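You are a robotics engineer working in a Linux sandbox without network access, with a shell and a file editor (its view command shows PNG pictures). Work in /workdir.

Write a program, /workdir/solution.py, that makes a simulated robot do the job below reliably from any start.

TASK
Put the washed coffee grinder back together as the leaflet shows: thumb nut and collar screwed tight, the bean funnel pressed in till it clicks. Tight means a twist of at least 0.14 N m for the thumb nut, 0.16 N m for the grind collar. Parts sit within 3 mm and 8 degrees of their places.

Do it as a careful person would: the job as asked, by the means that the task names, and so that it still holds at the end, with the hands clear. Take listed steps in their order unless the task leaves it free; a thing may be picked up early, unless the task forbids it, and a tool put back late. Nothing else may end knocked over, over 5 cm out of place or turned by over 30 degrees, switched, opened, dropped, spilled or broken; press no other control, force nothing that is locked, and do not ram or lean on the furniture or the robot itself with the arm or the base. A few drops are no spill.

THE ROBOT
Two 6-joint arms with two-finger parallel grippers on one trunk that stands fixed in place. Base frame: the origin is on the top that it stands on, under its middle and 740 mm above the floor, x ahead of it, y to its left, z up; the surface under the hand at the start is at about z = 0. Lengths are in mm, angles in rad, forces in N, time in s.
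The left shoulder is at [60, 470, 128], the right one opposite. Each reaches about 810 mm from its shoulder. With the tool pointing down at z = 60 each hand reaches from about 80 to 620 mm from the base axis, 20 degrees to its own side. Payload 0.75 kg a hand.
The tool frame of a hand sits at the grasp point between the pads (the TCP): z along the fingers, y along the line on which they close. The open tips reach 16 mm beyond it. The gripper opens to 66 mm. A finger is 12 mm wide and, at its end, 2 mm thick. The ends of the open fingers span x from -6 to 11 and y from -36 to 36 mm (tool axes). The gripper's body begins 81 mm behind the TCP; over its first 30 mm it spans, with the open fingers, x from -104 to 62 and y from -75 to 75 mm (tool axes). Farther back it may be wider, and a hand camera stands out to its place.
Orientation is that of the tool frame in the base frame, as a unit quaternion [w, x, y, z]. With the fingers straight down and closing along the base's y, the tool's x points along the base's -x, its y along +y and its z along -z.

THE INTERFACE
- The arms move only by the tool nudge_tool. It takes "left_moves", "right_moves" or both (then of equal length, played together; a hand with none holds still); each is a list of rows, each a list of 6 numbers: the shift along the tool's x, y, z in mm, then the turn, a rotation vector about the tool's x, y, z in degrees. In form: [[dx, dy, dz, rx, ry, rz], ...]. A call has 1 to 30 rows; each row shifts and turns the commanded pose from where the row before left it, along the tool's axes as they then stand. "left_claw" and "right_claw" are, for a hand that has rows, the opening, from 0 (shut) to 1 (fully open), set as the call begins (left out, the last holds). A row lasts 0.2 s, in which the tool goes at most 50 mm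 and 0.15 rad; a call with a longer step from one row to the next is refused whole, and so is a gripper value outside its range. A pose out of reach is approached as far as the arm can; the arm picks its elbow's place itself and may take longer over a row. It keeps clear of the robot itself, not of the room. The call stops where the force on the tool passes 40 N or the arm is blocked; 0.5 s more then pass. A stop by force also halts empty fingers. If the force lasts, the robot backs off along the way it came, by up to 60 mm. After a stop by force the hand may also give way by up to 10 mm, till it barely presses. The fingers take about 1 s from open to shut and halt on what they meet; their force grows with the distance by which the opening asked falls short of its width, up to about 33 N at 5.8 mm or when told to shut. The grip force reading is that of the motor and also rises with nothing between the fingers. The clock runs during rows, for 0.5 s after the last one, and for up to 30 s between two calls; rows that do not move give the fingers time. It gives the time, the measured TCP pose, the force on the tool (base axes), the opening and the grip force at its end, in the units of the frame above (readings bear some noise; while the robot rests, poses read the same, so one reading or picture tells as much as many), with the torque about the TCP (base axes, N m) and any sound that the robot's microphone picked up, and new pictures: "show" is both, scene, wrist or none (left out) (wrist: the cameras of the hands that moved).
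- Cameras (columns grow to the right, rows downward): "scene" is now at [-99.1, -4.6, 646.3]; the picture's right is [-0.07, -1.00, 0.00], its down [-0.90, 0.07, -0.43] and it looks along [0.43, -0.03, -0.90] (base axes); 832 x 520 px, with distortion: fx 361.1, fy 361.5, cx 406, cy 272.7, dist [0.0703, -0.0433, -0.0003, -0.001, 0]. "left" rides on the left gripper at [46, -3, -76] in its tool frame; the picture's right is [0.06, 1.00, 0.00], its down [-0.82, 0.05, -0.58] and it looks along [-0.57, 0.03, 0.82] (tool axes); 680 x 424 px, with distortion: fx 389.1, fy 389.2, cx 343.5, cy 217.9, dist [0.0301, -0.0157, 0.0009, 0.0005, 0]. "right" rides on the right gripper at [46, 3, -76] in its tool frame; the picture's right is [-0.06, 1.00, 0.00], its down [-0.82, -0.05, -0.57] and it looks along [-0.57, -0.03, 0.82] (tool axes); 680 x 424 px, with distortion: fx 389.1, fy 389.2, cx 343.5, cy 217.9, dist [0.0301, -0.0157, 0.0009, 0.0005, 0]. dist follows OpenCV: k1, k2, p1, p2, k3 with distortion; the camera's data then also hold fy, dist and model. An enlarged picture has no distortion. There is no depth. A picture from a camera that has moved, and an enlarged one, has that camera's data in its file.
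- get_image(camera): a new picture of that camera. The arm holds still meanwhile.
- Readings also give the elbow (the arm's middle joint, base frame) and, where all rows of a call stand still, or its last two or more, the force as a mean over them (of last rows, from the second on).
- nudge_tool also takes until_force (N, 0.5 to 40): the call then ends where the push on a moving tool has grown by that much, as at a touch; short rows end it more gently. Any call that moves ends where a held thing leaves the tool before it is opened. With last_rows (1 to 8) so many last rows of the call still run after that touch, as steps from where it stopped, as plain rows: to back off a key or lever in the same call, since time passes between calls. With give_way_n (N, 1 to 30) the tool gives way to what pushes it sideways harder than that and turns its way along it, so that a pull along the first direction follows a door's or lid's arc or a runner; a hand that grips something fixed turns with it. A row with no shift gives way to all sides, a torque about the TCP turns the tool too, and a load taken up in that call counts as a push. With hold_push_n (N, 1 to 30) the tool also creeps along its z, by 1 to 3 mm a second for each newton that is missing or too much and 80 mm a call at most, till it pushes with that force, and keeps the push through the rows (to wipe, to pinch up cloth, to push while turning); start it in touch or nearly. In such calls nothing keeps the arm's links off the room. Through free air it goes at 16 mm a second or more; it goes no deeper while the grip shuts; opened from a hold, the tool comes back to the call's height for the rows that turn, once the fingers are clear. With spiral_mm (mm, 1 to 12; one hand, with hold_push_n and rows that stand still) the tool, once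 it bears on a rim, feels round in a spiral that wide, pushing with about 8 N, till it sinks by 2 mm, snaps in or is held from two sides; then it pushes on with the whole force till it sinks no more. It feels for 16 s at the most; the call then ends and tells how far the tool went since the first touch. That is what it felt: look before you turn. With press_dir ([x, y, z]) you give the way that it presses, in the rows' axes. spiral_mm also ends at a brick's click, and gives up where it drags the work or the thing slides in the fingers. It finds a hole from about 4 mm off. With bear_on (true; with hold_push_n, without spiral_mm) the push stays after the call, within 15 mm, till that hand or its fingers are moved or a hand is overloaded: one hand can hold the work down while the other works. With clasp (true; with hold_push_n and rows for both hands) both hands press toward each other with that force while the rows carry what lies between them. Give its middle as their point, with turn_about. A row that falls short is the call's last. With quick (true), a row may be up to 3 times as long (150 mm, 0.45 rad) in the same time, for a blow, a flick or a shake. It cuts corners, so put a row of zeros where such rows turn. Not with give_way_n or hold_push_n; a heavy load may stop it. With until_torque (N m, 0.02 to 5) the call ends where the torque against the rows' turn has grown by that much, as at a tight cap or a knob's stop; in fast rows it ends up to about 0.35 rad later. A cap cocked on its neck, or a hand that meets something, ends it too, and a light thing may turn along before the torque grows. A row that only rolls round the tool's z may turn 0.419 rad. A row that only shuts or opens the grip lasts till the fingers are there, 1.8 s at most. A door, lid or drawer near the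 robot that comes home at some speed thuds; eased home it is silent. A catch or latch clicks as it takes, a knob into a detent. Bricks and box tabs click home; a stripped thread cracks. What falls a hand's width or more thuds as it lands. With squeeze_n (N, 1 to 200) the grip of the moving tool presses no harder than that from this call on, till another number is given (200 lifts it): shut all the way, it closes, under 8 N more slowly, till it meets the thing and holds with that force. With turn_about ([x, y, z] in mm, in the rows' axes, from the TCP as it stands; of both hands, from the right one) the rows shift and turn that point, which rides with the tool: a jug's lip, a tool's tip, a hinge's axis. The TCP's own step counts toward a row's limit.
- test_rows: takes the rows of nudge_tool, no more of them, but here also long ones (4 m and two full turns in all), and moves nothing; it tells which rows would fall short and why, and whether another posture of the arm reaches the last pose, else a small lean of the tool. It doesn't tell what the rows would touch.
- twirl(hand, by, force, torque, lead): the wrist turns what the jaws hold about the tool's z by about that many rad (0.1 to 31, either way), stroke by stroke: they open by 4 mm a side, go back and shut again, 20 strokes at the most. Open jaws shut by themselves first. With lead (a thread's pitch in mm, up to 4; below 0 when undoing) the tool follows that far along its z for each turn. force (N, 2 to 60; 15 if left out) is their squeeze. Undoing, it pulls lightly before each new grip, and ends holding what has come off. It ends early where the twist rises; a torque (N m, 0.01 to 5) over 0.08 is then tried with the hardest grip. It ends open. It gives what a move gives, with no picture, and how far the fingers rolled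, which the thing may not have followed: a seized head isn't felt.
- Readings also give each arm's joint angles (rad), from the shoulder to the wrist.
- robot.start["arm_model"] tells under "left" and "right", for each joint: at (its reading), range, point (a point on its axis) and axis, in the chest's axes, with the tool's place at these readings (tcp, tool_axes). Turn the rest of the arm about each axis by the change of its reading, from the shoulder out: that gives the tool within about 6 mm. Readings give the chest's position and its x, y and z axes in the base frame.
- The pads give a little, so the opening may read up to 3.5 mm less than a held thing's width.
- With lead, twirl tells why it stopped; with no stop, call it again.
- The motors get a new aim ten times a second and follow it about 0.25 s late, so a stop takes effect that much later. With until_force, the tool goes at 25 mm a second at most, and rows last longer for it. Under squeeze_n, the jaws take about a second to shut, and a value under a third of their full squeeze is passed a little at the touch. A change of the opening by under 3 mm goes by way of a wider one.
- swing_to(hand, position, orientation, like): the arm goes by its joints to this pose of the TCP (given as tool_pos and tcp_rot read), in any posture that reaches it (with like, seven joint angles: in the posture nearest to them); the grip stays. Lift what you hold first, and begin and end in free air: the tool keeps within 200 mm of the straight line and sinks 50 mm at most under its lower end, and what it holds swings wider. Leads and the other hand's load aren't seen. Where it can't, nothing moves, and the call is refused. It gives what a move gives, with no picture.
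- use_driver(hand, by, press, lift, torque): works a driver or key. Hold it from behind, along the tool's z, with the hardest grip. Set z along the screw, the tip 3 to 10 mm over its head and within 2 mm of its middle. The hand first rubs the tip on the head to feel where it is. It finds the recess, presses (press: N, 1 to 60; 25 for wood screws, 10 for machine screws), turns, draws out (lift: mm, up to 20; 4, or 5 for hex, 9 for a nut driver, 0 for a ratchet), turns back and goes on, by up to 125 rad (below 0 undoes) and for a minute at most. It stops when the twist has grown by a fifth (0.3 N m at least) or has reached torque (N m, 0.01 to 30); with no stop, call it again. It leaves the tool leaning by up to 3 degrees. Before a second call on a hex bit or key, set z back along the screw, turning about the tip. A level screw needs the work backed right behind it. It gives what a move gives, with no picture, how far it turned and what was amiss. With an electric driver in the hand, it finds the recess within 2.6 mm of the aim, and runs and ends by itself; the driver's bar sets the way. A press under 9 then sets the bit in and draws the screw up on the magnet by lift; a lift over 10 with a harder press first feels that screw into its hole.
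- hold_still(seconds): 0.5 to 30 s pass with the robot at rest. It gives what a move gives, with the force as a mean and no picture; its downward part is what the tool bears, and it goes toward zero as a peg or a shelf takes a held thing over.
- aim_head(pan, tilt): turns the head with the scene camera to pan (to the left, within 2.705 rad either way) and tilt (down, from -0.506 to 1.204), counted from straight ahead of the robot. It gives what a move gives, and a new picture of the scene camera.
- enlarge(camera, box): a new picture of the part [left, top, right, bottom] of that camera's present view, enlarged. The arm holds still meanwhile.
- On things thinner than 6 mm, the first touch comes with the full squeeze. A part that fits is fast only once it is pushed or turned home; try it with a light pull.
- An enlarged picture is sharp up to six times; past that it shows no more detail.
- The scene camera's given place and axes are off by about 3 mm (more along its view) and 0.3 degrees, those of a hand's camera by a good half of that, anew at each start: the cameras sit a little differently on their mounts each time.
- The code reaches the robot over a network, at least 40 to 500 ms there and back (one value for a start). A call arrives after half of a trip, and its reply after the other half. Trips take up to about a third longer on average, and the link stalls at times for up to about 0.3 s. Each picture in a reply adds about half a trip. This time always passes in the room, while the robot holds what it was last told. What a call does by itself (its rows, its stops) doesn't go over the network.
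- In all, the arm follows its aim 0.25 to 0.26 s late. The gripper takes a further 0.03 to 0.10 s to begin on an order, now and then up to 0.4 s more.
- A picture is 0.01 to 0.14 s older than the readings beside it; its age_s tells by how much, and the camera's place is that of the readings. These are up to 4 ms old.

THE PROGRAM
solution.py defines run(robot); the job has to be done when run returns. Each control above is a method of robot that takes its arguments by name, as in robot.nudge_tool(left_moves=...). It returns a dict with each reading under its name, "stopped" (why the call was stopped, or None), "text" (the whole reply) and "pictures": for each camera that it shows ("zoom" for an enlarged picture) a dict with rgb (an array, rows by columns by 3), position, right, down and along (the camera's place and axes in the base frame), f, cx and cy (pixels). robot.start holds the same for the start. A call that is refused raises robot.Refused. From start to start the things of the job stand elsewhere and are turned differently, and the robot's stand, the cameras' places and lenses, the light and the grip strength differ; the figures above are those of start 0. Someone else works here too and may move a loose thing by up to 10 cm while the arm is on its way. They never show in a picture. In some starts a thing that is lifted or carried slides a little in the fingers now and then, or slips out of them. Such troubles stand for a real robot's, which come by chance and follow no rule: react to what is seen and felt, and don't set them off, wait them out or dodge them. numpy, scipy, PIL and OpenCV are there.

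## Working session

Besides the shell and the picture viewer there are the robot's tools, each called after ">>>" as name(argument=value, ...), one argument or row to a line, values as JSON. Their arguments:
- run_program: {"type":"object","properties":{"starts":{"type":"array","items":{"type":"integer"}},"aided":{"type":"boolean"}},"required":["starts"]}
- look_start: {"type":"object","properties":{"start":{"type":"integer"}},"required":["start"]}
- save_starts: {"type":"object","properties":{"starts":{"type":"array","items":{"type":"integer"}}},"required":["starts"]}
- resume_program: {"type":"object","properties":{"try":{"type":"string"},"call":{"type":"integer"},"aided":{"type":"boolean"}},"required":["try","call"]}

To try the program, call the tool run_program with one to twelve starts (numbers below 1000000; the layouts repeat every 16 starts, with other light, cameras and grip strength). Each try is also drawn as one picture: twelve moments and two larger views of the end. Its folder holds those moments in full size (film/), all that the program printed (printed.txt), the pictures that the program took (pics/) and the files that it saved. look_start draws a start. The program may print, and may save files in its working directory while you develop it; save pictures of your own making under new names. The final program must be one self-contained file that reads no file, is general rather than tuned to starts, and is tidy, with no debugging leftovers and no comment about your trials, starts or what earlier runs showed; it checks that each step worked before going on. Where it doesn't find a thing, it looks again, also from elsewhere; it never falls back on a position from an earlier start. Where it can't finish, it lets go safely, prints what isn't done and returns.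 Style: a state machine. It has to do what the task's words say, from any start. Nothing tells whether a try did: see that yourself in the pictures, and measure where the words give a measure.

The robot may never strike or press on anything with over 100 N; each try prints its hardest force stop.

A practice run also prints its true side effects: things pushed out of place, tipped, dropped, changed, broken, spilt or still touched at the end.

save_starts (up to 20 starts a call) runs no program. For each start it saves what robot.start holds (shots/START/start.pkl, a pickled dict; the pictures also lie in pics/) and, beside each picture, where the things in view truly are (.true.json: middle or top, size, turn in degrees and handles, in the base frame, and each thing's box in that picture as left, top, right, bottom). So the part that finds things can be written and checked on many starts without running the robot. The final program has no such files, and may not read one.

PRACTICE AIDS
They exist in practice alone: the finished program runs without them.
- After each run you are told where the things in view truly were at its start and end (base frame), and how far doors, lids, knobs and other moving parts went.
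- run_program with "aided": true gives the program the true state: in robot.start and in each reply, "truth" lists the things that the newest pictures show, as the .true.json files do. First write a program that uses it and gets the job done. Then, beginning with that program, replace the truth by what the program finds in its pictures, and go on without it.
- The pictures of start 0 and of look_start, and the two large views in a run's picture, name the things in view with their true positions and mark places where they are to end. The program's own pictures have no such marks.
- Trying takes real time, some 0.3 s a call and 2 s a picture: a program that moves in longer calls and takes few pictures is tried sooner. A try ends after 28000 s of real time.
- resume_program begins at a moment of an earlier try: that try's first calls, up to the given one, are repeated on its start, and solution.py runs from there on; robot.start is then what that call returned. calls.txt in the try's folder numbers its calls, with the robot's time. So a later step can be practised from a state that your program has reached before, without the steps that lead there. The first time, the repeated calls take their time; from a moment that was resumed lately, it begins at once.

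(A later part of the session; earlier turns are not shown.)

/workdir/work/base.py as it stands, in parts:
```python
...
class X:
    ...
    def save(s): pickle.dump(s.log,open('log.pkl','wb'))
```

>>> run_program(
  starts=[136,137,138,139,140,141,142,143,144,145,146,147],
)

```text
start 136: the program ran to its end; ended at 1074 s after 576 calls; force stops 0; side effects: none; picture: runs/032_start136/film.png
truly, at the start (base frame, mm): dosing cup middle [613.0, -140.0, 31.0], turned 179.0 degrees; grounds chute middle [417.0, 69.0, 22.0], turned 146.0 degrees; sweeper wheel middle [460.0, 210.0, 5.0], turned -127.0 degrees; cone burr middle [189.0, 60.0, 11.0], turned 103.0 degrees; ring burr middle [234.0, 220.0, 12.0], turned 60.0 degrees; silicone seal middle [373.0, 353.0, 5.0], turned 51.0 degrees; finger guard middle [207.0, -270.0, 28.0], turned -78.0 degrees; funnel lid middle [470.0, -462.0, 16.0], turned -147.0 degrees; thumb nut middle [179.0, -27.0, 7.0], turned -162.0 degrees; grind collar middle [307.0, 74.0, 27.0], turned 160.0 degrees; bean funnel middle [441.0, -273.0, 40.0], turned 100.0 degrees; grinder body middle [375.0, -60.0, 99.0], turned -90.0 degrees; leaflet middle [625.0, 140.0, 133.0], turned -90.0 degrees
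truly, at the end (base frame, mm): dosing cup middle [312.0, -59.0, 47.0], turned 164.0 degrees; grounds chute middle [332.0, -59.0, 121.0], turned -90.0 degrees; ring burr middle [410.0, -59.0, 180.0], turned 91.0 degrees; silicone seal middle [409.0, -60.0, 200.0], turned -20.0 degrees; finger guard middle [410.0, -59.0, 252.0], turned 146.0 degrees; funnel lid middle [410.0, -60.0, 293.0], turned 141.0 degrees; thumb nut middle [410.0, -60.0, 193.0], turned -178.0 degrees; grind collar middle [410.0, -60.0, 188.0], turned 114.0 degrees; bean funnel middle [410.0, -60.0, 245.0], turned 130.0 degrees
The dosing cup is in place.
The grounds chute is in place.
The sweeper wheel is in place.
The cone burr is in place.
The thumb nut withstands 0.42 N m.
The thumb nut is in place.
The ring burr is in place.
The grind collar withstands 0.36 N m.
The grind collar is in place.
The silicone seal is in place.
The bean funnel is in place.
The finger guard is in place.
The funnel lid is in place.
The grinder is put together.

start 137: the program ran to its end; ended at 1238 s after 573 calls; force stops 0; side effects: none; picture: runs/032_start137/film.png
truly, at the start (base frame, mm): dosing cup middle [195.0, -129.0, 31.0], turned -169.0 degrees; grounds chute middle [181.0, 281.0, 22.0], turned 157.0 degrees; sweeper wheel middle [346.0, 352.0, 5.0], turned 40.0 degrees; cone burr middle [195.0, 390.0, 11.0], turned 105.0 degrees; ring burr middle [260.0, 436.0, 12.0], turned -147.0 degrees; silicone seal middle [272.0, 235.0, 5.0], turned -31.0 degrees; finger guard middle [326.0, -193.0, 28.0], turned -169.0 degrees; funnel lid middle [467.0, -346.0, 16.0], turned -175.0 degrees; thumb nut middle [369.0, 240.0, 7.0], turned 154.0 degrees; grind collar middle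 [434.0, 360.0, 27.0], turned 44.0 degrees; bean funnel middle [489.0, -75.0, 40.0], turned -13.0 degrees; grinder body middle [325.0, 90.0, 99.0], turned -90.0 degrees; leaflet middle [599.0, 390.0, 133.0], turned -90.0 degrees
truly, at the end (base frame, mm): dosing cup middle [263.0, 90.0, 47.0], turned -95.0 degrees; grounds chute middle [282.0, 89.0, 121.0], turned -90.0 degrees; ring burr middle [361.0, 89.0, 180.0], turned 90.0 degrees; silicone seal middle [360.0, 91.0, 200.0], turned -55.0 degrees; finger guard middle [360.0, 90.0, 252.0], turned -139.0 degrees; funnel lid middle [360.0, 90.0, 293.0], turned -115.0 degrees; thumb nut middle [360.0, 90.0, 193.0], turned 117.0 degrees; grind collar middle [360.0, 90.0, 188.0], turned -3.0 degrees; bean funnel middle [360.0, 90.0, 245.0], turned 64.0 degrees; leaflet middle [599.0, 390.0, 133.0], turned -90.0 degrees
The dosing cup is in place.
The grounds chute is in place.
The sweeper wheel is in place.
Trouble: a part slipped out of the fingers
The cone burr is in place.
The thumb nut withstands 0.35 N m.
The thumb nut is in place.
The ring burr is in place.
The grind collar withstands 0.42 N m.
The grind collar is in place.
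The silicone seal is in place.
The bean funnel is in place.
The finger guard is in place.
The funnel lid is in place.
The grinder is put together.

start 138: the program ran to its end; ended at 996 s after 540 calls; force stops 0; side effects: none; picture: runs/032_start138/film.png
truly, at the start (base frame, mm): dosing cup middle [268.0, -103.0, 31.0], turned 152.0 degrees; grounds chute middle [423.0, 232.0, 22.0], turned -26.0 degrees; sweeper wheel middle [436.0, 387.0, 5.0], turned 98.0 degrees; cone burr middle [60.0, 201.0, 11.0], turned -91.0 degrees; ring burr middle [345.0, 221.0, 12.0], turned 77.0 degrees; silicone seal middle [345.0, 365.0, 5.0], turned -52.0 degrees; finger guard middle [141.0, -208.0, 28.0], turned -23.0 degrees; funnel lid middle [379.0, -254.0, 16.0], turned -11.0 degrees; thumb nut middle [230.0, 321.0, 7.0], turned 69.0 degrees; grind collar middle [226.0, 226.0, 27.0], turned -144.0 degrees; bean funnel middle [562.0, -165.0, 40.0], turned 161.0 degrees; grinder body middle [325.0, 40.0, 99.0], turned -90.0 degrees; leaflet middle [584.0, 377.0, 133.0], turned -89.0 degrees
truly, at the end (base frame, mm): dosing cup middle [262.0, 41.0, 47.0], turned -132.0 degrees; grounds chute middle [282.0, 40.0, 121.0], turned -90.0 degrees; ring burr middle [360.0, 40.0, 180.0], turned 91.0 degrees; silicone seal middle [361.0, 40.0, 200.0], turned -68.0 degrees; finger guard middle [360.0, 40.0, 252.0], turned 7.0 degrees; funnel lid middle [360.0, 40.0, 293.0], turned 32.0 degrees; thumb nut middle [360.0, 40.0, 193.0], turned 86.0 degrees; grind collar middle [360.0, 40.0, 188.0], turned -141.0 degrees; bean funnel middle [360.0, 40.0, 245.0], turned 178.0 degrees; leaflet middle [584.0, 377.0, 133.0], turned -89.0 degrees
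The dosing cup is in place.
The grounds chute is in place.
The sweeper wheel is in place.
The cone burr is in place.
The thumb nut withstands 0.28 N m.
The thumb nut is in place.
The ring burr is in place.
The grind collar withstands 0.33 N m.
The grind collar is in place.
The silicone seal is in place.
The bean funnel is in place.
The finger guard is in place.
The funnel lid is in place.
The grinder is put together.

start 139: the program ran to its end; ended at 1040 s after 546 calls; force stops 0; side effects: none; picture: runs/032_start139/film.png
truly, at the start (base frame, mm): dosing cup middle [182.0, -301.0, 31.0], turned -69.0 degrees; grounds chute middle [347.0, 143.0, 22.0], turned -102.0 degrees; sweeper wheel middle [393.0, 76.0, 5.0], turned 109.0 degrees; cone burr middle [140.0, 340.0, 11.0], turned -36.0 degrees; ring burr middle [371.0, 350.0, 12.0], turned 76.0 degrees; silicone seal middle [288.0, 210.0, 5.0], turned 5.0 degrees; finger guard middle [220.0, -398.0, 28.0], turned 42.0 degrees; funnel lid middle [399.0, -406.0, 16.0], turned 117.0 degrees; thumb nut middle [20.0, 141.0, 7.0], turned 2.0 degrees; grind collar middle [189.0, 193.0, 27.0], turned 99.0 degrees; bean funnel middle [465.0, -225.0, 40.0], turned -85.0 degrees; grinder body middle [275.0, -60.0, 99.0], turned -90.0 degrees; leaflet middle [549.0, 240.0, 133.0], turned -90.0 degrees
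truly, at the end (base frame, mm): dosing cup middle [212.0, -58.0, 47.0], turned -114.0 degrees; grounds chute middle [232.0, -60.0, 121.0], turned -90.0 degrees; ring burr middle [310.0, -59.0, 180.0], turned -90.0 degrees; silicone seal middle [311.0, -59.0, 200.0], turned 123.0 degrees; finger guard middle [309.0, -59.0, 252.0], turned 177.0 degrees; funnel lid middle [310.0, -60.0, 293.0], turned 132.0 degrees; thumb nut middle [310.0, -60.0, 193.0], turned -60.0 degrees; grind collar middle [310.0, -60.0, 188.0], turned 85.0 degrees; bean funnel middle [310.0, -60.0, 245.0], turned -88.0 degrees
The dosing cup is in place.
The grounds chute is in place.
The sweeper wheel is in place.
The cone burr is in place.
The thumb nut withstands 0.31 N m.
The thumb nut is in place.
The ring burr is in place.
The grind collar withstands 0.47 N m.
The grind collar is in place.
The silicone seal is in place.
The bean funnel is in place.
The finger guard is in place.
The funnel lid is in place.
The grinder is put together.

start 140: the program ran to its end; ended at 1137 s after 630 calls; force stops 0; side effects: none; picture: runs/032_start140/film.png
truly, at the start (base frame, mm): dosing cup middle [107.0, -126.0, 31.0], turned -102.0 degrees; grounds chute middle [360.0, 102.0, 22.0], turned -14.0 degrees; sweeper wheel middle [142.0, 58.0, 5.0], turned 159.0 degrees; cone burr middle [348.0, 335.0, 11.0], turned -151.0 degrees; ring burr middle [434.0, 131.0, 12.0], turned -144.0 degrees; silicone seal middle [153.0, 303.0, 5.0], turned 48.0 degrees; finger guard middle [267.0, -363.0, 28.0], turned 51.0 degrees; funnel lid middle [461.0, -258.0, 16.0], turned 133.0 degrees; thumb nut middle [282.0, 184.0, 7.0], turned 72.0 degrees; grind collar middle [424.0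, 304.0, 27.0], turned 82.0 degrees; bean funnel middle [236.0, -213.0, 40.0], turned 108.0 degrees; grinder body middle [325.0, -60.0, 99.0], turned -90.0 degrees; leaflet middle [599.0, 240.0, 133.0], turned -90.0 degrees
truly, at the end (base frame, mm): dosing cup middle [263.0, -59.0, 47.0], turned -27.0 degrees; grounds chute middle [282.0, -60.0, 121.0], turned -90.0 degrees; ring burr middle [360.0, -60.0, 180.0], turned 89.0 degrees; silicone seal middle [359.0, -60.0, 200.0], turned 15.0 degrees; finger guard middle [362.0, -60.0, 252.0], turned -39.0 degrees; funnel lid middle [360.0, -60.0, 293.0], turned 163.0 degrees; thumb nut middle [360.0, -60.0, 193.0], turned -177.0 degrees; grind collar middle [360.0, -60.0, 188.0], turned 7.0 degrees; bean funnel middle [360.0, -60.0, 245.0], turned 108.0 degrees; syrup pump middle [445.0, 870.0, 94.0], turned -90.0 degrees
The dosing cup is in place.
The grounds chute is in place.
The sweeper wheel is in place.
The cone burr is in place.
The thumb nut withstands 0.29 N m.
The thumb nut is in place.
The ring burr is in place.
The grind collar withstands 0.40 N m.
The grind collar is in place.
The silicone seal is in place.
The bean funnel is in place.
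The finger guard is in place.
The funnel lid is in place.
The grinder is put together.

start 141: the program ran to its end; ended at 1326 s after 673 calls; force stops 0; side effects: none; picture: runs/032_start141/film.png
truly, at the start (base frame, mm): dosing cup middle [277.0, -315.0, 31.0], turned -137.0 degrees; sweeper wheel middle [138.0, -47.0, 5.0], turned 153.0 degrees; cone burr middle [491.0, 79.0, 11.0], turned 92.0 degrees; ring burr middle [377.0, 69.0, 12.0], turned 137.0 degrees; silicone seal middle [305.0, 167.0, 5.0], turned -24.0 degrees; finger guard middle [320.0, -220.0, 28.0], turned -4.0 degrees; funnel lid middle [448.0, -526.0, 16.0], turned -152.0 degrees; thumb nut middle [503.0, 276.0, 7.0], turned -140.0 degrees; grind collar middle [262.0, 305.0, 27.0], turned 150.0 degrees; bean funnel middle [474.0, -293.0, 40.0], turned -20.0 degrees; grinder body middle [375.0, -60.0, 99.0], turned -90.0 degrees; leaflet middle [637.0, 300.0, 133.0], turned -90.0 degrees
truly, at the end (base frame, mm): dosing cup middle [313.0, -59.0, 47.0], turned -167.0 degrees; grounds chute middle [332.0, -59.0, 121.0], turned -90.0 degrees; ring burr middle [410.0, -60.0, 180.0], turned -90.0 degrees; silicone seal middle [410.0, -60.0, 200.0], turned -30.0 degrees; finger guard middle [410.0, -61.0, 252.0], turned -125.0 degrees; funnel lid middle [411.0, -60.0, 293.0], turned 149.0 degrees; thumb nut middle [410.0, -60.0, 193.0], turned 128.0 degrees; grind collar middle [410.0, -60.0, 188.0], turned 90.0 degrees; bean funnel middle [410.0, -60.0, 245.0], turned 22.0 degrees
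The dosing cup is in place.
The grounds chute is in place.
The sweeper wheel is in place.
The cone burr is in place.
The thumb nut withstands 0.35 N m.
The thumb nut is in place.
The ring burr is in place.
The grind collar withstands 0.37 N m.
The grind collar is in place.
Trouble: the fingers were stopped
The silicone seal is in place.
The bean funnel is in place.
The finger guard is in place.
The funnel lid is in place.
The grinder is put together.

start 142: the program ran to its end; ended at 1060 s after 584 calls; force stops 0; side effects: none; picture: runs/032_start142/film.png
truly, at the start (base frame, mm): dosing cup middle [170.0, -68.0, 31.0], turned 50.0 degrees; grounds chute middle [401.0, 447.0, 22.0], turned 90.0 degrees; sweeper wheel middle [442.0, 168.0, 5.0], turned -159.0 degrees; cone burr middle [207.0, 270.0, 11.0], turned -57.0 degrees; ring burr middle [291.0, 252.0, 12.0], turned 34.0 degrees; silicone seal middle [176.0, 346.0, 5.0], turned -139.0 degrees; finger guard middle [255.0, -227.0, 28.0], turned 151.0 degrees; funnel lid middle [483.0, -315.0, 16.0], turned 36.0 degrees; thumb nut middle [285.0, 184.0, 7.0], turned -116.0 degrees; grind collar middle [443.0, 260.0, 27.0], turned -169.0 degrees; bean funnel middle [535.0, -135.0, 40.0], turned 124.0 degrees; grinder body middle [375.0, 40.0, 99.0], turned -90.0 degrees
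truly, at the end (base frame, mm): dosing cup middle [313.0, 39.0, 47.0], turned 111.0 degrees; grounds chute middle [332.0, 40.0, 121.0], turned -90.0 degrees; ring burr middle [410.0, 40.0, 180.0], turned -90.0 degrees; silicone seal middle [410.0, 39.0, 200.0], turned 115.0 degrees; finger guard middle [410.0, 40.0, 252.0], turned -149.0 degrees; funnel lid middle [410.0, 40.0, 293.0], turned 126.0 degrees; thumb nut middle [410.0, 40.0, 193.0], turned 139.0 degrees; grind collar middle [410.0, 40.0, 188.0], turned 161.0 degrees; bean funnel middle [410.0, 40.0, 245.0], turned -112.0 degrees
The dosing cup is in place.
The grounds chute is in place.
The sweeper wheel is in place.
The cone burr is in place.
The thumb nut withstands 0.39 N m.
The thumb nut is in place.
The ring burr is in place.
The grind collar withstands 0.37 N m.
The grind collar is in place.
The silicone seal is in place.
The bean funnel is in place.
The finger guard is in place.
The funnel lid is in place.
The grinder is put together.

start 143: the program ran to its end; ended at 943 s after 513 calls; force stops 0; side effects: none; picture: runs/032_start143/film.png
truly, at the start (base frame, mm): dosing cup middle [153.0, -165.0, 31.0], turned -44.0 degrees; grounds chute middle [94.0, 197.0, 22.0], turned -108.0 degrees; sweeper wheel middle [278.0, 327.0, 5.0], turned 105.0 degrees; cone burr middle [258.0, 250.0, 11.0], turned 39.0 degrees; ring burr middle [313.0, 122.0, 12.0], turned -108.0 degrees; silicone seal middle [214.0, 118.0, 5.0], turned -73.0 degrees; finger guard middle [250.0, -319.0, 28.0], turned 170.0 degrees; funnel lid middle [431.0, -395.0, 16.0], turned 49.0 degrees; thumb nut middle [87.0, -62.0, 7.0], turned 105.0 degrees; grind collar middle [464.0, -57.0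, 27.0], turned -84.0 degrees; bean funnel middle [440.0, -203.0, 40.0], turned 152.0 degrees; grinder body middle [275.0, -10.0, 99.0], turned -90.0 degrees; leaflet middle [522.0, 357.0, 133.0], turned -88.0 degrees
truly, at the end (base frame, mm): dosing cup middle [212.0, -9.0, 47.0], turned -108.0 degrees; grounds chute middle [232.0, -10.0, 121.0], turned -90.0 degrees; sweeper wheel middle [310.0, -10.0, 160.0], turned 86.0 degrees; cone burr middle [310.0, -10.0, 175.0], turned -2.0 degrees; ring burr middle [310.0, -10.0, 180.0], turned -90.0 degrees; silicone seal middle [309.0, -10.0, 200.0], turned -91.0 degrees; finger guard middle [310.0, -11.0, 252.0], turned -39.0 degrees; funnel lid middle [310.0, -10.0, 293.0], turned -131.0 degrees; thumb nut middle [310.0, -10.0, 193.0], turned 60.0 degrees; grind collar middle [310.0, -10.0, 188.0], turned -143.0 degrees; bean funnel middle [310.0, -10.0, 245.0], turned 168.0 degrees; leaflet middle [522.0, 357.0, 133.0], turned -88.0 degrees
The dosing cup is in place.
The grounds chute is in place.
The sweeper wheel is in place.
The cone burr is in place.
The thumb nut withstands 0.33 N m.
The thumb nut is in place.
The ring burr is in place.
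The grind collar withstands 0.36 N m.
The grind collar is in place.
The silicone seal is in place.
The bean funnel is in place.
The finger guard is in place.
The funnel lid is in place.
The grinder is put together.

start 144: the program ran to its end; ended at 1313 s after 548 calls; force stops 0; side effects: none; picture: runs/032_start144/film.png
truly, at the start (base frame, mm): dosing cup middle [71.0, 110.0, 31.0], turned 31.0 degrees; grounds chute middle [210.0, 274.0, 22.0], turned 54.0 degrees; sweeper wheel middle [120.0, -42.0, 5.0], turned -66.0 degrees; cone burr middle [430.0, 129.0, 11.0], turned -90.0 degrees; ring burr middle [529.0, -30.0, 12.0], turned -173.0 degrees; silicone seal middle [293.0, 287.0, 5.0], turned 9.0 degrees; finger guard middle [167.0, -240.0, 28.0], turned 32.0 degrees; funnel lid middle [367.0, -463.0, 16.0], turned -5.0 degrees; thumb nut middle [106.0, 323.0, 7.0], turned 71.0 degrees; grind collar middle [424.0, 274.0, 27.0], turned 142.0 degrees; bean funnel middle [398.0, -214.0, 40.0], turned 129.0 degrees; grinder body middle [325.0, -10.0, 99.0], turned -90.0 degrees; leaflet middle [588.0, 276.0, 133.0], turned -92.0 degrees
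truly, at the end (base frame, mm): dosing cup middle [262.0, -10.0, 47.0], turned 107.0 degrees; grounds chute middle [282.0, -11.0, 121.0], turned -90.0 degrees; sweeper wheel middle [360.0, -10.0, 160.0], turned -90.0 degrees; ring burr middle [360.0, -11.0, 180.0], turned 90.0 degrees; silicone seal middle [360.0, -9.0, 200.0], turned -56.0 degrees; finger guard middle [361.0, -10.0, 252.0], turned 153.0 degrees; funnel lid middle [360.0, -11.0, 293.0], turned 176.0 degrees; thumb nut middle [360.0, -10.0, 193.0], turned -46.0 degrees; grind collar middle [360.0, -10.0, 188.0], turned 98.0 degrees; bean funnel middle [360.0, -10.0, 245.0], turned 131.0 degrees
The dosing cup is in place.
The grounds chute is in place.
The sweeper wheel is in place.
The cone burr is in place.
The thumb nut withstands 0.39 N m.
The thumb nut is in place.
The ring burr is in place.
The grind collar withstands 0.45 N m.
The grind collar is in place.
The silicone seal is in place.
The bean funnel is in place.
The finger guard is in place.
The funnel lid is in place.
The grinder is put together.

start 145: the program ran to its end; ended at 1051 s after 586 calls; force stops 0; side effects: none; picture: runs/032_start145/film.png
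truly, at the start (base frame, mm): dosing cup middle [197.0, -231.0, 31.0], turned -138.0 degrees; sweeper wheel middle [252.0, 242.0, 5.0], turned 5.0 degrees; cone burr middle [197.0, -142.0, 11.0], turned 29.0 degrees; ring burr middle [242.0, 426.0, 12.0], turned 109.0 degrees; silicone seal middle [256.0, 344.0, 5.0], turned -96.0 degrees; finger guard middle [508.0, -133.0, 28.0], turned 86.0 degrees; funnel lid middle [490.0, -345.0, 16.0], turned 101.0 degrees; thumb nut middle [338.0, 321.0, 7.0], turned 106.0 degrees; grind collar middle [412.0, 170.0, 27.0], turned -9.0 degrees; bean funnel middle [343.0, -158.0, 40.0], turned 115.0 degrees; grinder body middle [325.0, 40.0, 99.0], turned -90.0 degrees; leaflet middle [588.0, 320.0, 133.0], turned -89.0 degrees
truly, at the end (base frame, mm): dosing cup middle [263.0, 40.0, 47.0], turned 176.0 degrees; grounds chute middle [282.0, 40.0, 121.0], turned -90.0 degrees; ring burr middle [360.0, 39.0, 180.0], turned 90.0 degrees; silicone seal middle [360.0, 39.0, 200.0], turned -130.0 degrees; finger guard middle [361.0, 39.0, 252.0], turned 146.0 degrees; funnel lid middle [361.0, 40.0, 293.0], turned 176.0 degrees; thumb nut middle [360.0, 40.0, 193.0], turned 50.0 degrees; grind collar middle [360.0, 40.0, 188.0], turned -10.0 degrees; bean funnel middle [360.0, 40.0, 245.0], turned 143.0 degrees; leaflet middle [588.0, 320.0, 133.0], turned -89.0 degrees
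The dosing cup is in place.
The grounds chute is in place.
The sweeper wheel is in place.
The cone burr is in place.
The thumb nut withstands 0.38 N m.
The thumb nut is in place.
The ring burr is in place.
The grind collar withstands 0.33 N m.
The grind collar is in place.
The silicone seal is in place.
The bean funnel is in place.
The finger guard is in place.
The funnel lid is in place.
The grinder is put together.

start 146: the program ran to its end; ended at 1090 s after 572 calls; force stops 0; side effects: none; picture: runs/032_start146/film.png
truly, at the start (base frame, mm): dosing cup middle [124.0, -65.0, 31.0], turned -116.0 degrees; grounds chute middle [207.0, 467.0, 22.0], turned -85.0 degrees; sweeper wheel middle [51.0, 272.0, 5.0], turned 123.0 degrees; cone burr middle [425.0, 255.0, 11.0], turned -65.0 degrees; ring burr middle [316.0, 248.0, 12.0], turned -150.0 degrees; silicone seal middle [411.0, 386.0, 5.0], turned 34.0 degrees; finger guard middle [241.0, -254.0, 28.0], turned 114.0 degrees; funnel lid middle [471.0, -316.0, 16.0], turned 82.0 degrees; thumb nut middle [148.0, 205.0, 7.0], turned -111.0 degrees; grind collar middle [151.0, 79.0, 27.0], turned 165.0 degrees; bean funnel middle [378.0, -82.0, 40.0], turned 160.0 degrees; grinder body middle [325.0, 90.0, 99.0], turned -90.0 degrees; leaflet middle [573.0, 402.0, 133.0], turned -86.0 degrees
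truly, at the end (base frame, mm): dosing cup middle [263.0, 89.0, 47.0], turned -40.0 degrees; grounds chute middle [282.0, 91.0, 121.0], turned -90.0 degrees; ring burr middle [360.0, 90.0, 180.0], turned -88.0 degrees; silicone seal middle [360.0, 89.0, 200.0], turned -11.0 degrees; finger guard middle [359.0, 89.0, 252.0], turned 160.0 degrees; funnel lid middle [360.0, 89.0, 293.0], turned 172.0 degrees; thumb nut middle [360.0, 90.0, 193.0], turned -95.0 degrees; grind collar middle [360.0, 90.0, 188.0], turned 166.0 degrees; bean funnel middle [360.0, 90.0, 245.0], turned -168.0 degrees; leaflet middle [573.0, 402.0, 133.0], turned -86.0 degrees
The dosing cup is in place.
The grounds chute is in place.
The sweeper wheel is in place.
The cone burr is in place.
The thumb nut withstands 0.37 N m.
The thumb nut is in place.
The ring burr is in place.
The grind collar withstands 0.36 N m.
The grind collar is in place.
The silicone seal is in place.
The bean funnel is in place.
The finger guard is in place.
The funnel lid is in place.
The grinder is put together.

start 147: the program ran to its end; ended at 986 s after 511 calls; force stops 0; side effects: none; picture: runs/032_start147/film.png
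truly, at the start (base frame, mm): dosing cup middle [339.0, -276.0, 31.0], turned 90.0 degrees; grounds chute middle [297.0, 204.0, 22.0], turned 171.0 degrees; sweeper wheel middle [64.0, 300.0, 5.0], turned -24.0 degrees; cone burr middle [115.0, 201.0, 11.0], turned -6.0 degrees; ring burr middle [403.0, 85.0, 12.0], turned -4.0 degrees; silicone seal middle [218.0, 411.0, 5.0], turned 65.0 degrees; finger guard middle [203.0, -315.0, 28.0], turned -168.0 degrees; funnel lid middle [196.0, -144.0, 16.0], turned -124.0 degrees; thumb nut middle [248.0, 330.0, 7.0], turned -108.0 degrees; grind collar middle [323.0, 301.0, 27.0], turned 125.0 degrees; bean funnel middle [424.0, -127.0, 40.0], turned -120.0 degrees; grinder body middle [225.0, 40.0, 99.0], turned -90.0 degrees; leaflet middle [499.0, 340.0, 133.0], turned -90.0 degrees
truly, at the end (base frame, mm): dosing cup middle [162.0, 41.0, 47.0], turned 75.0 degrees; grounds chute middle [182.0, 39.0, 121.0], turned -90.0 degrees; ring burr middle [260.0, 40.0, 180.0], turned -90.0 degrees; silicone seal middle [261.0, 41.0, 200.0], turned 51.0 degrees; finger guard middle [259.0, 40.0, 252.0], turned -168.0 degrees; funnel lid middle [260.0, 40.0, 293.0], turned -154.0 degrees; thumb nut middle [260.0, 40.0, 193.0], turned -161.0 degrees; grind collar middle [260.0, 40.0, 188.0], turned 94.0 degrees; bean funnel middle [260.0, 40.0, 245.0], turned -77.0 degrees; leaflet middle [499.0, 340.0, 133.0], turned -90.0 degrees
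The dosing cup is in place.
The grounds chute is in place.
The sweeper wheel is in place.
The cone burr is in place.
The thumb nut withstands 0.40 N m.
The thumb nut is in place.
The ring burr is in place.
The grind collar withstands 0.35 N m.
The grind collar is in place.
The silicone seal is in place.
The bean funnel is in place.
The finger guard is in place.
The funnel lid is in place.
The grinder is put together.
```

```bash
cd /workdir && cmp solution.py work/solution_032.py && echo same; head -c 900 runs/032_start141/calls.txt; echo; echo ...; for s in $(seq 136 147); do echo "$s: $(grep -o -i -E 'snap|click|pop|thud|crack' runs/032_start$s/calls.txt | tr '\n' ' ') | stops: $(grep -c -i stopped runs/032_start$s/calls.txt)"; done; ls runs/032_start141; ls runs/032_start141/film; ls runs/032_start141/pics | wc -l
```

```text
same
1 2.1 s nudge_tool
2 4.8 s nudge_tool
3 6.2 s aim_head
4 6.5 s enlarge
5 6.8 s enlarge
6 7.2 s enlarge
7 7.5 s enlarge
8 7.8 s enlarge
9 8.2 s enlarge
10 37.2 s nudge_tool
11 38.1 s nudge_tool
12 40.0 s nudge_tool
13 42.2 s nudge_tool
14 43.1 s nudge_tool
15 48.1 s nudge_tool
16 51.6 s nudge_tool
17 52.5 s nudge_tool
18 54.4 s nudge_tool
19 56.8 s nudge_tool
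20 57.7 s nudge_tool
21 59.4 s nudge_tool
22 63.4 s nudge_tool
23 64.3 s nudge_tool
24 72.8 s nudge_tool
25 73.7 s nudge_tool
26 75.6 s nudge_tool
27 76.5 s nudge_tool
28 78.1 s nudge_tool
29 79.8 s nudge_tool
30 81.1 s nudge_tool
31 82.7 s nudge_tool
32 84.4 s nudge_tool
33 85.3 s nudge_tool
34 86.1 s enlarge
35 91.5 s nudge_tool
36 92.5 s nudge_tool
37 94.4 s nudge_tool
38 95.3 s nudge_tool
39 97.2 s nudge_tool
40 98.7 s nudge_tool
41 100.4 s nudge_tool
42 102.3 s nudge_tool
43 104.6 s nudge_tool
44 107.3 s nudge_tool
45 109.8 s nu
...
136:  | stops: 0
137:  | stops: 0
138:  | stops: 0
139:  | stops: 0
140:  | stops: 0
141:  | stops: 0
142:  | stops: 0
143:  | stops: 0
144:  | stops: 0
145:  | stops: 0
146:  | stops: 0
147:  | stops: 0
calls.txt
film
film.png
pics
printed.txt
solution.py
00_0s.png
01_63s.png
02_102s.png
03_160s.png
04_225s.png
05_319s.png
06_495s.png
07_681s.png
08_898s.png
09_1050s.png
10_1189s.png
11_1326s.png
278
```

View /workdir/runs/032_start141/film.png

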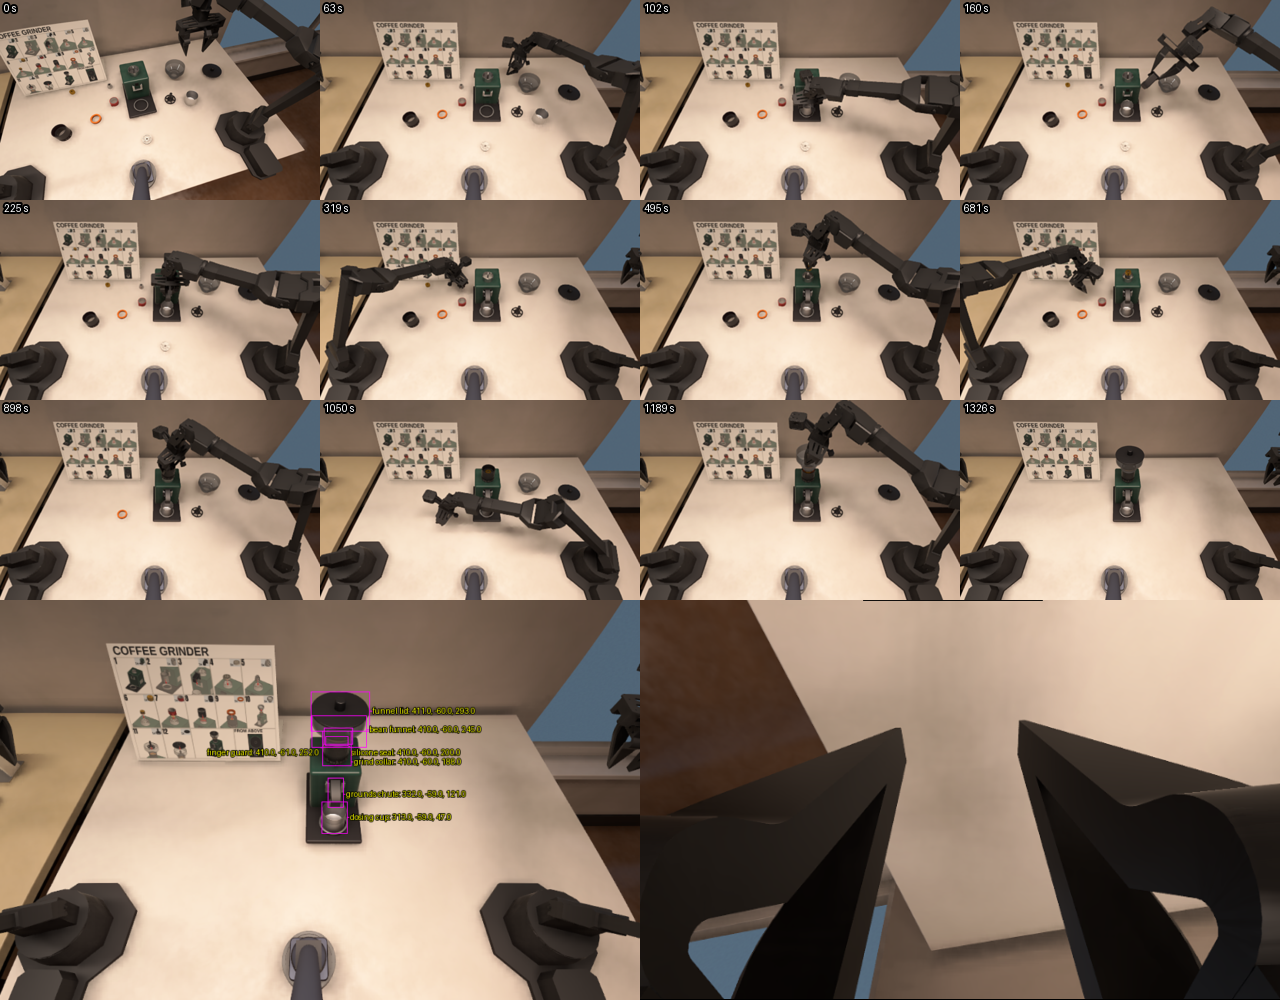

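```bash
cd /workdir && grep -n aim_head runs/032_start141/calls.txt runs/032_start137/calls.txt; n=$(grep aim_head runs/032_start141/calls.txt | sed -n 2p | cut -d' ' -f1); sed -n "$((n-22)),$((n+2))p" runs/032_start141/calls.txt; ls runs/032_start141/pics | grep png | tr '\n' ' '
```

```text
runs/032_start141/calls.txt:3:3 6.2 s aim_head
runs/032_start141/calls.txt:538:538 1072.0 s aim_head
runs/032_start137/calls.txt:3:3 5.9 s aim_head
runs/032_start137/calls.txt:136:136 306.3 s aim_head
516 1028.7 s nudge_tool
517 1030.0 s nudge_tool
518 1031.3 s nudge_tool
519 1032.6 s nudge_tool
520 1033.7 s nudge_tool
521 1036.6 s nudge_tool
522 1036.8 s enlarge
523 1038.6 s nudge_tool
524 1042.3 s nudge_tool
525 1046.0 s nudge_tool
526 1046.9 s nudge_tool
527 1049.0 s nudge_tool
528 1049.9 s nudge_tool
529 1052.1 s nudge_tool
530 1053.6 s nudge_tool
531 1055.1 s nudge_tool
532 1056.8 s nudge_tool
533 1058.3 s nudge_tool
534 1060.4 s nudge_tool
535 1061.5 s nudge_tool
536 1064.4 s nudge_tool
537 1070.8 s nudge_tool
538 1072.0 s aim_head
539 1072.3 s enlarge
540 1072.7 s enlarge
000_left.png 000_right.png 000_scene.png 003_scene.png 004_zoom.png 005_zoom.png 006_zoom.png 007_zoom.png 008_zoom.png 009_zoom.png 012_left.png 015_left.png 020_right.png 024_right.png 028_right.png 031_right.png 033_right.png 041_right.png 042_zoom.png 045_right.png 047_right.png 061_right.png 066_right.png 069_right.png 079_right.png 083_right.png 089_right.png 093_right.png 095_right.png 105_right.png 106_zoom.png 109_right.png 111_right.png 130_right.png 134_right.png 136_right.png 145_right.png 146_zoom.png 149_right.png 151_right.png 161_right.png 166_left.png 168_left.png 179_left.png 181_left.png 187_left.png 191_right.png 193_right.png 204_right.png 205_zoom.png 208_right.png 212_right.png 229_right.png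 234_left.png 236_left.png 246_left.png 249_left.png 254_left.png 258_right.png 261_right.png 269_right.png 270_zoom.png 273_right.png 279_right.png 291_right.png 374_zoom.png 375_right.png 380_left.png 382_left.png 396_left.png 399_left.png 404_left.png 408_right.png 410_right.png 419_right.png 420_zoom.png 422_right.png 425_right.png 440_right.png 445_left.png 447_left.png 458_left.png 460_left.png 465_left.png 470_right.png 472_right.png 483_right.png 484_zoom.png 486_right.png 487_zoom.png 491_right.png 492_zoom.png 510_right.png 572_zoom.png 573_right.png 576_right.png 578_right.png 589_scene.png 590_zoom.png 591_zoom.png 592_zoom.png 593_zoom.png 594_zoom.png 595_zoom.png 598_right.png 600_right.png 612_right.png 613_zoom.png 616_right.png 618_right.png 627_right.png 631_right.png 634_right.png 636_right.png 644_right.png 645_zoom.png 647_right.png 648_zoom.png 651_right.png 652_zoom.png 664_right.png 667_right.png 669_right.png 677_right.png 678_zoom.png 681_right.png 682_zoom.png 686_right.png 695_right.png 698_right.png 700_right.png 707_right.png 708_zoom.png 711_right.png 712_zoom.png 715_right.png 716_zoom.png 726_right.png 727_zoom.png 
```

```bash
cd /workdir && python - <<'E'
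from PIL import Image
import glob
P='runs/032_start141/pics/'
a=[Image.open(P+n).convert('RGB').resize((510,318)) for n in('576_right.png','578_right.png','598_right.png','600_right.png')]
W=Image.new('RGB',(1020,636))
for k,i in enumerate(a): W.paste(i,(510*(k%2),318*(k//2)))
W.save('work/seal141.png')
W=Image.new('RGB',(1280,1020))
for k,s in enumerate(range(136,148)):
    i=Image.open('runs/032_start%d/film.png'%s).convert('RGB').crop((60,600,580,1000)).resize((426,255))
    W.paste(i,(426*(k%3),255*(k//3)))
W.save('work/ends032.png')
E
```

```text
(no output)
```

View /workdir/work/seal141.png

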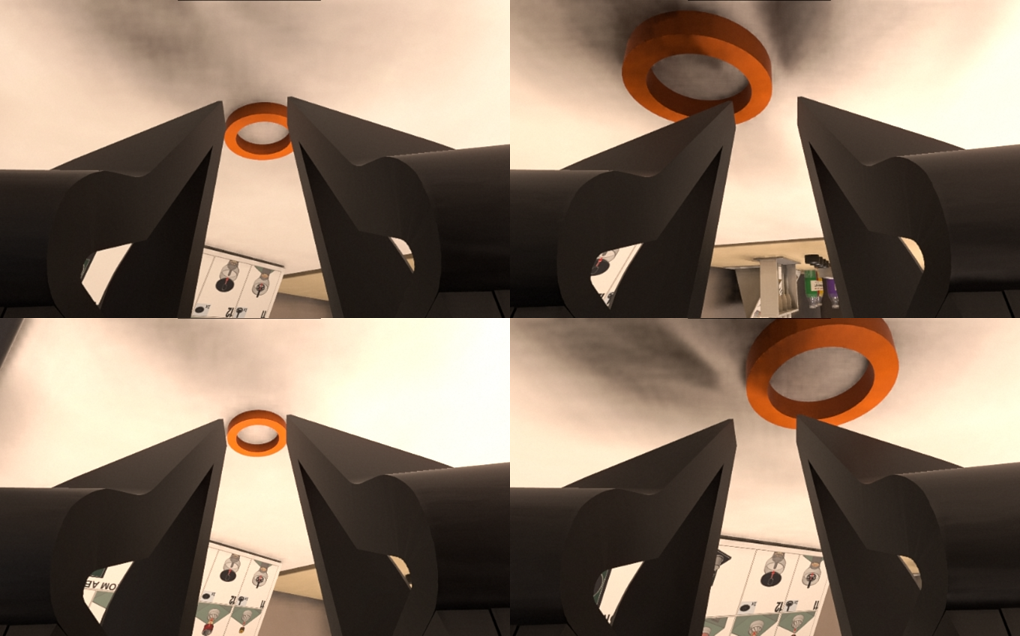

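View /workdir/work/ends032.png

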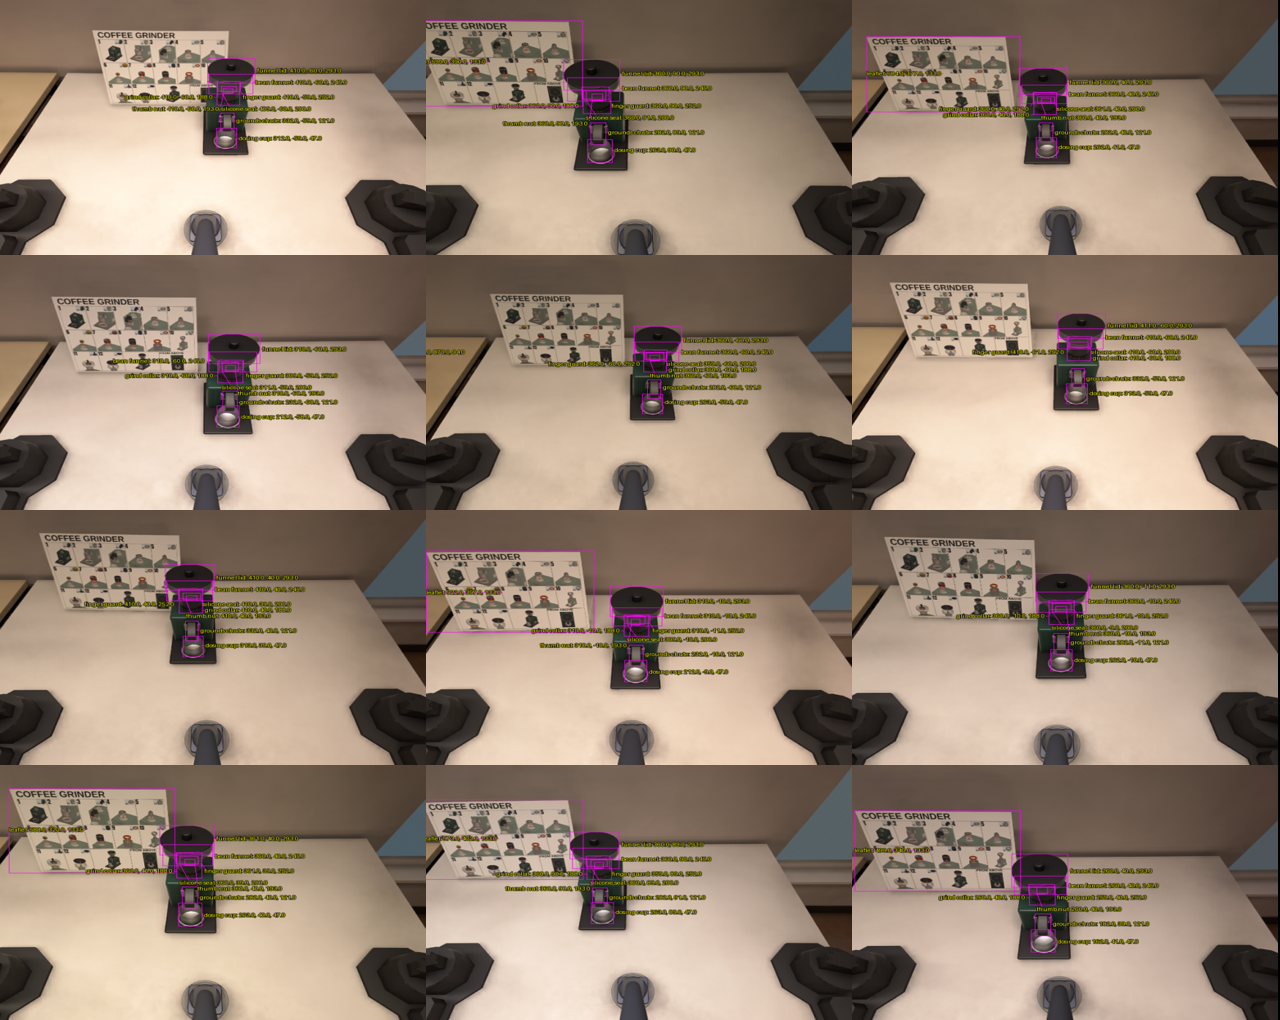

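View /workdir/runs/032_start137/film.png

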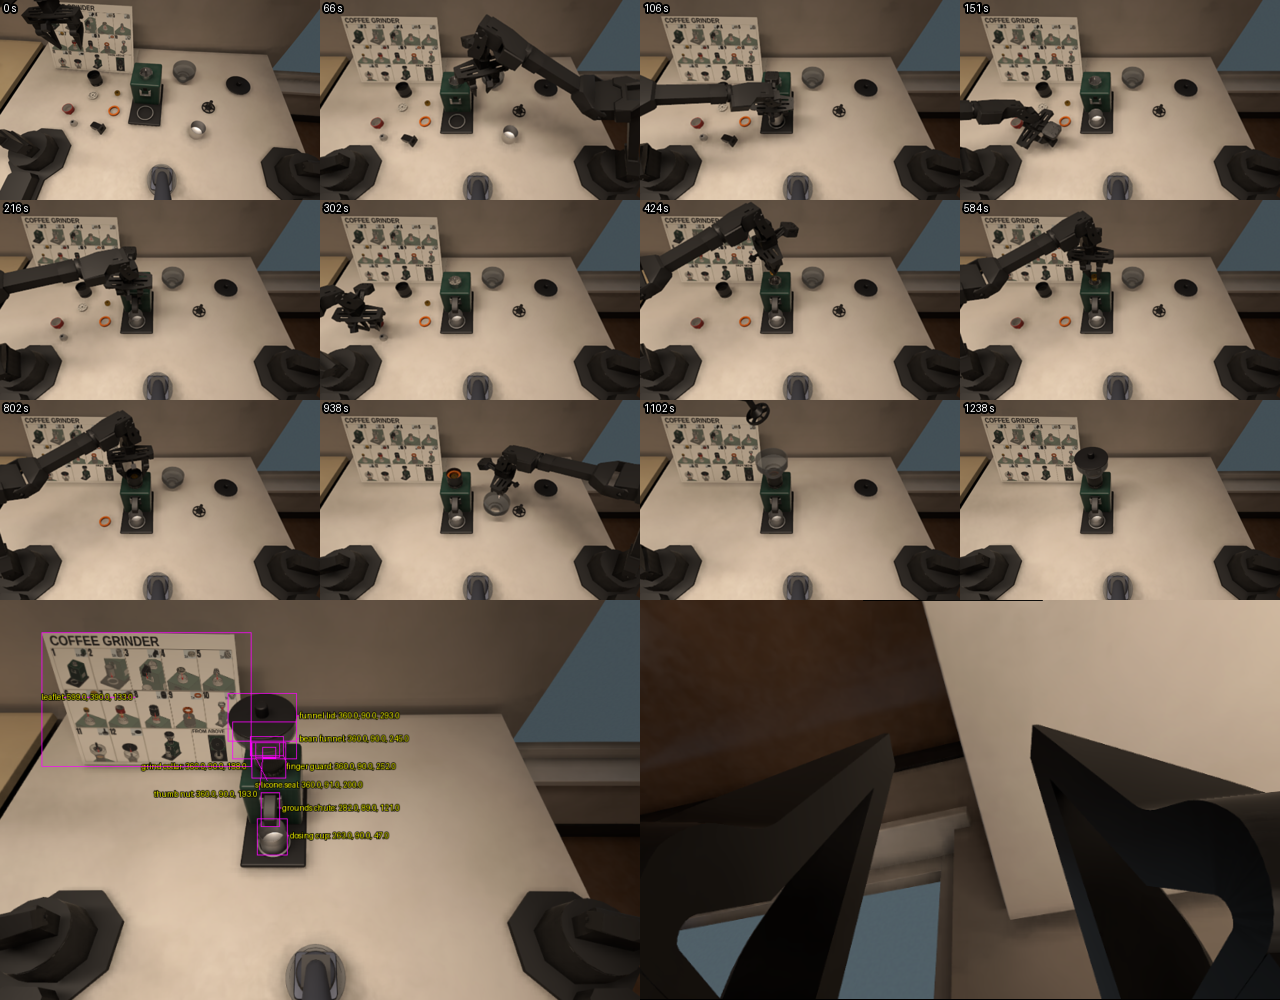

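```bash
cd /workdir; cmp solution.py work/solution_032.py
```

```text
(no output)
```

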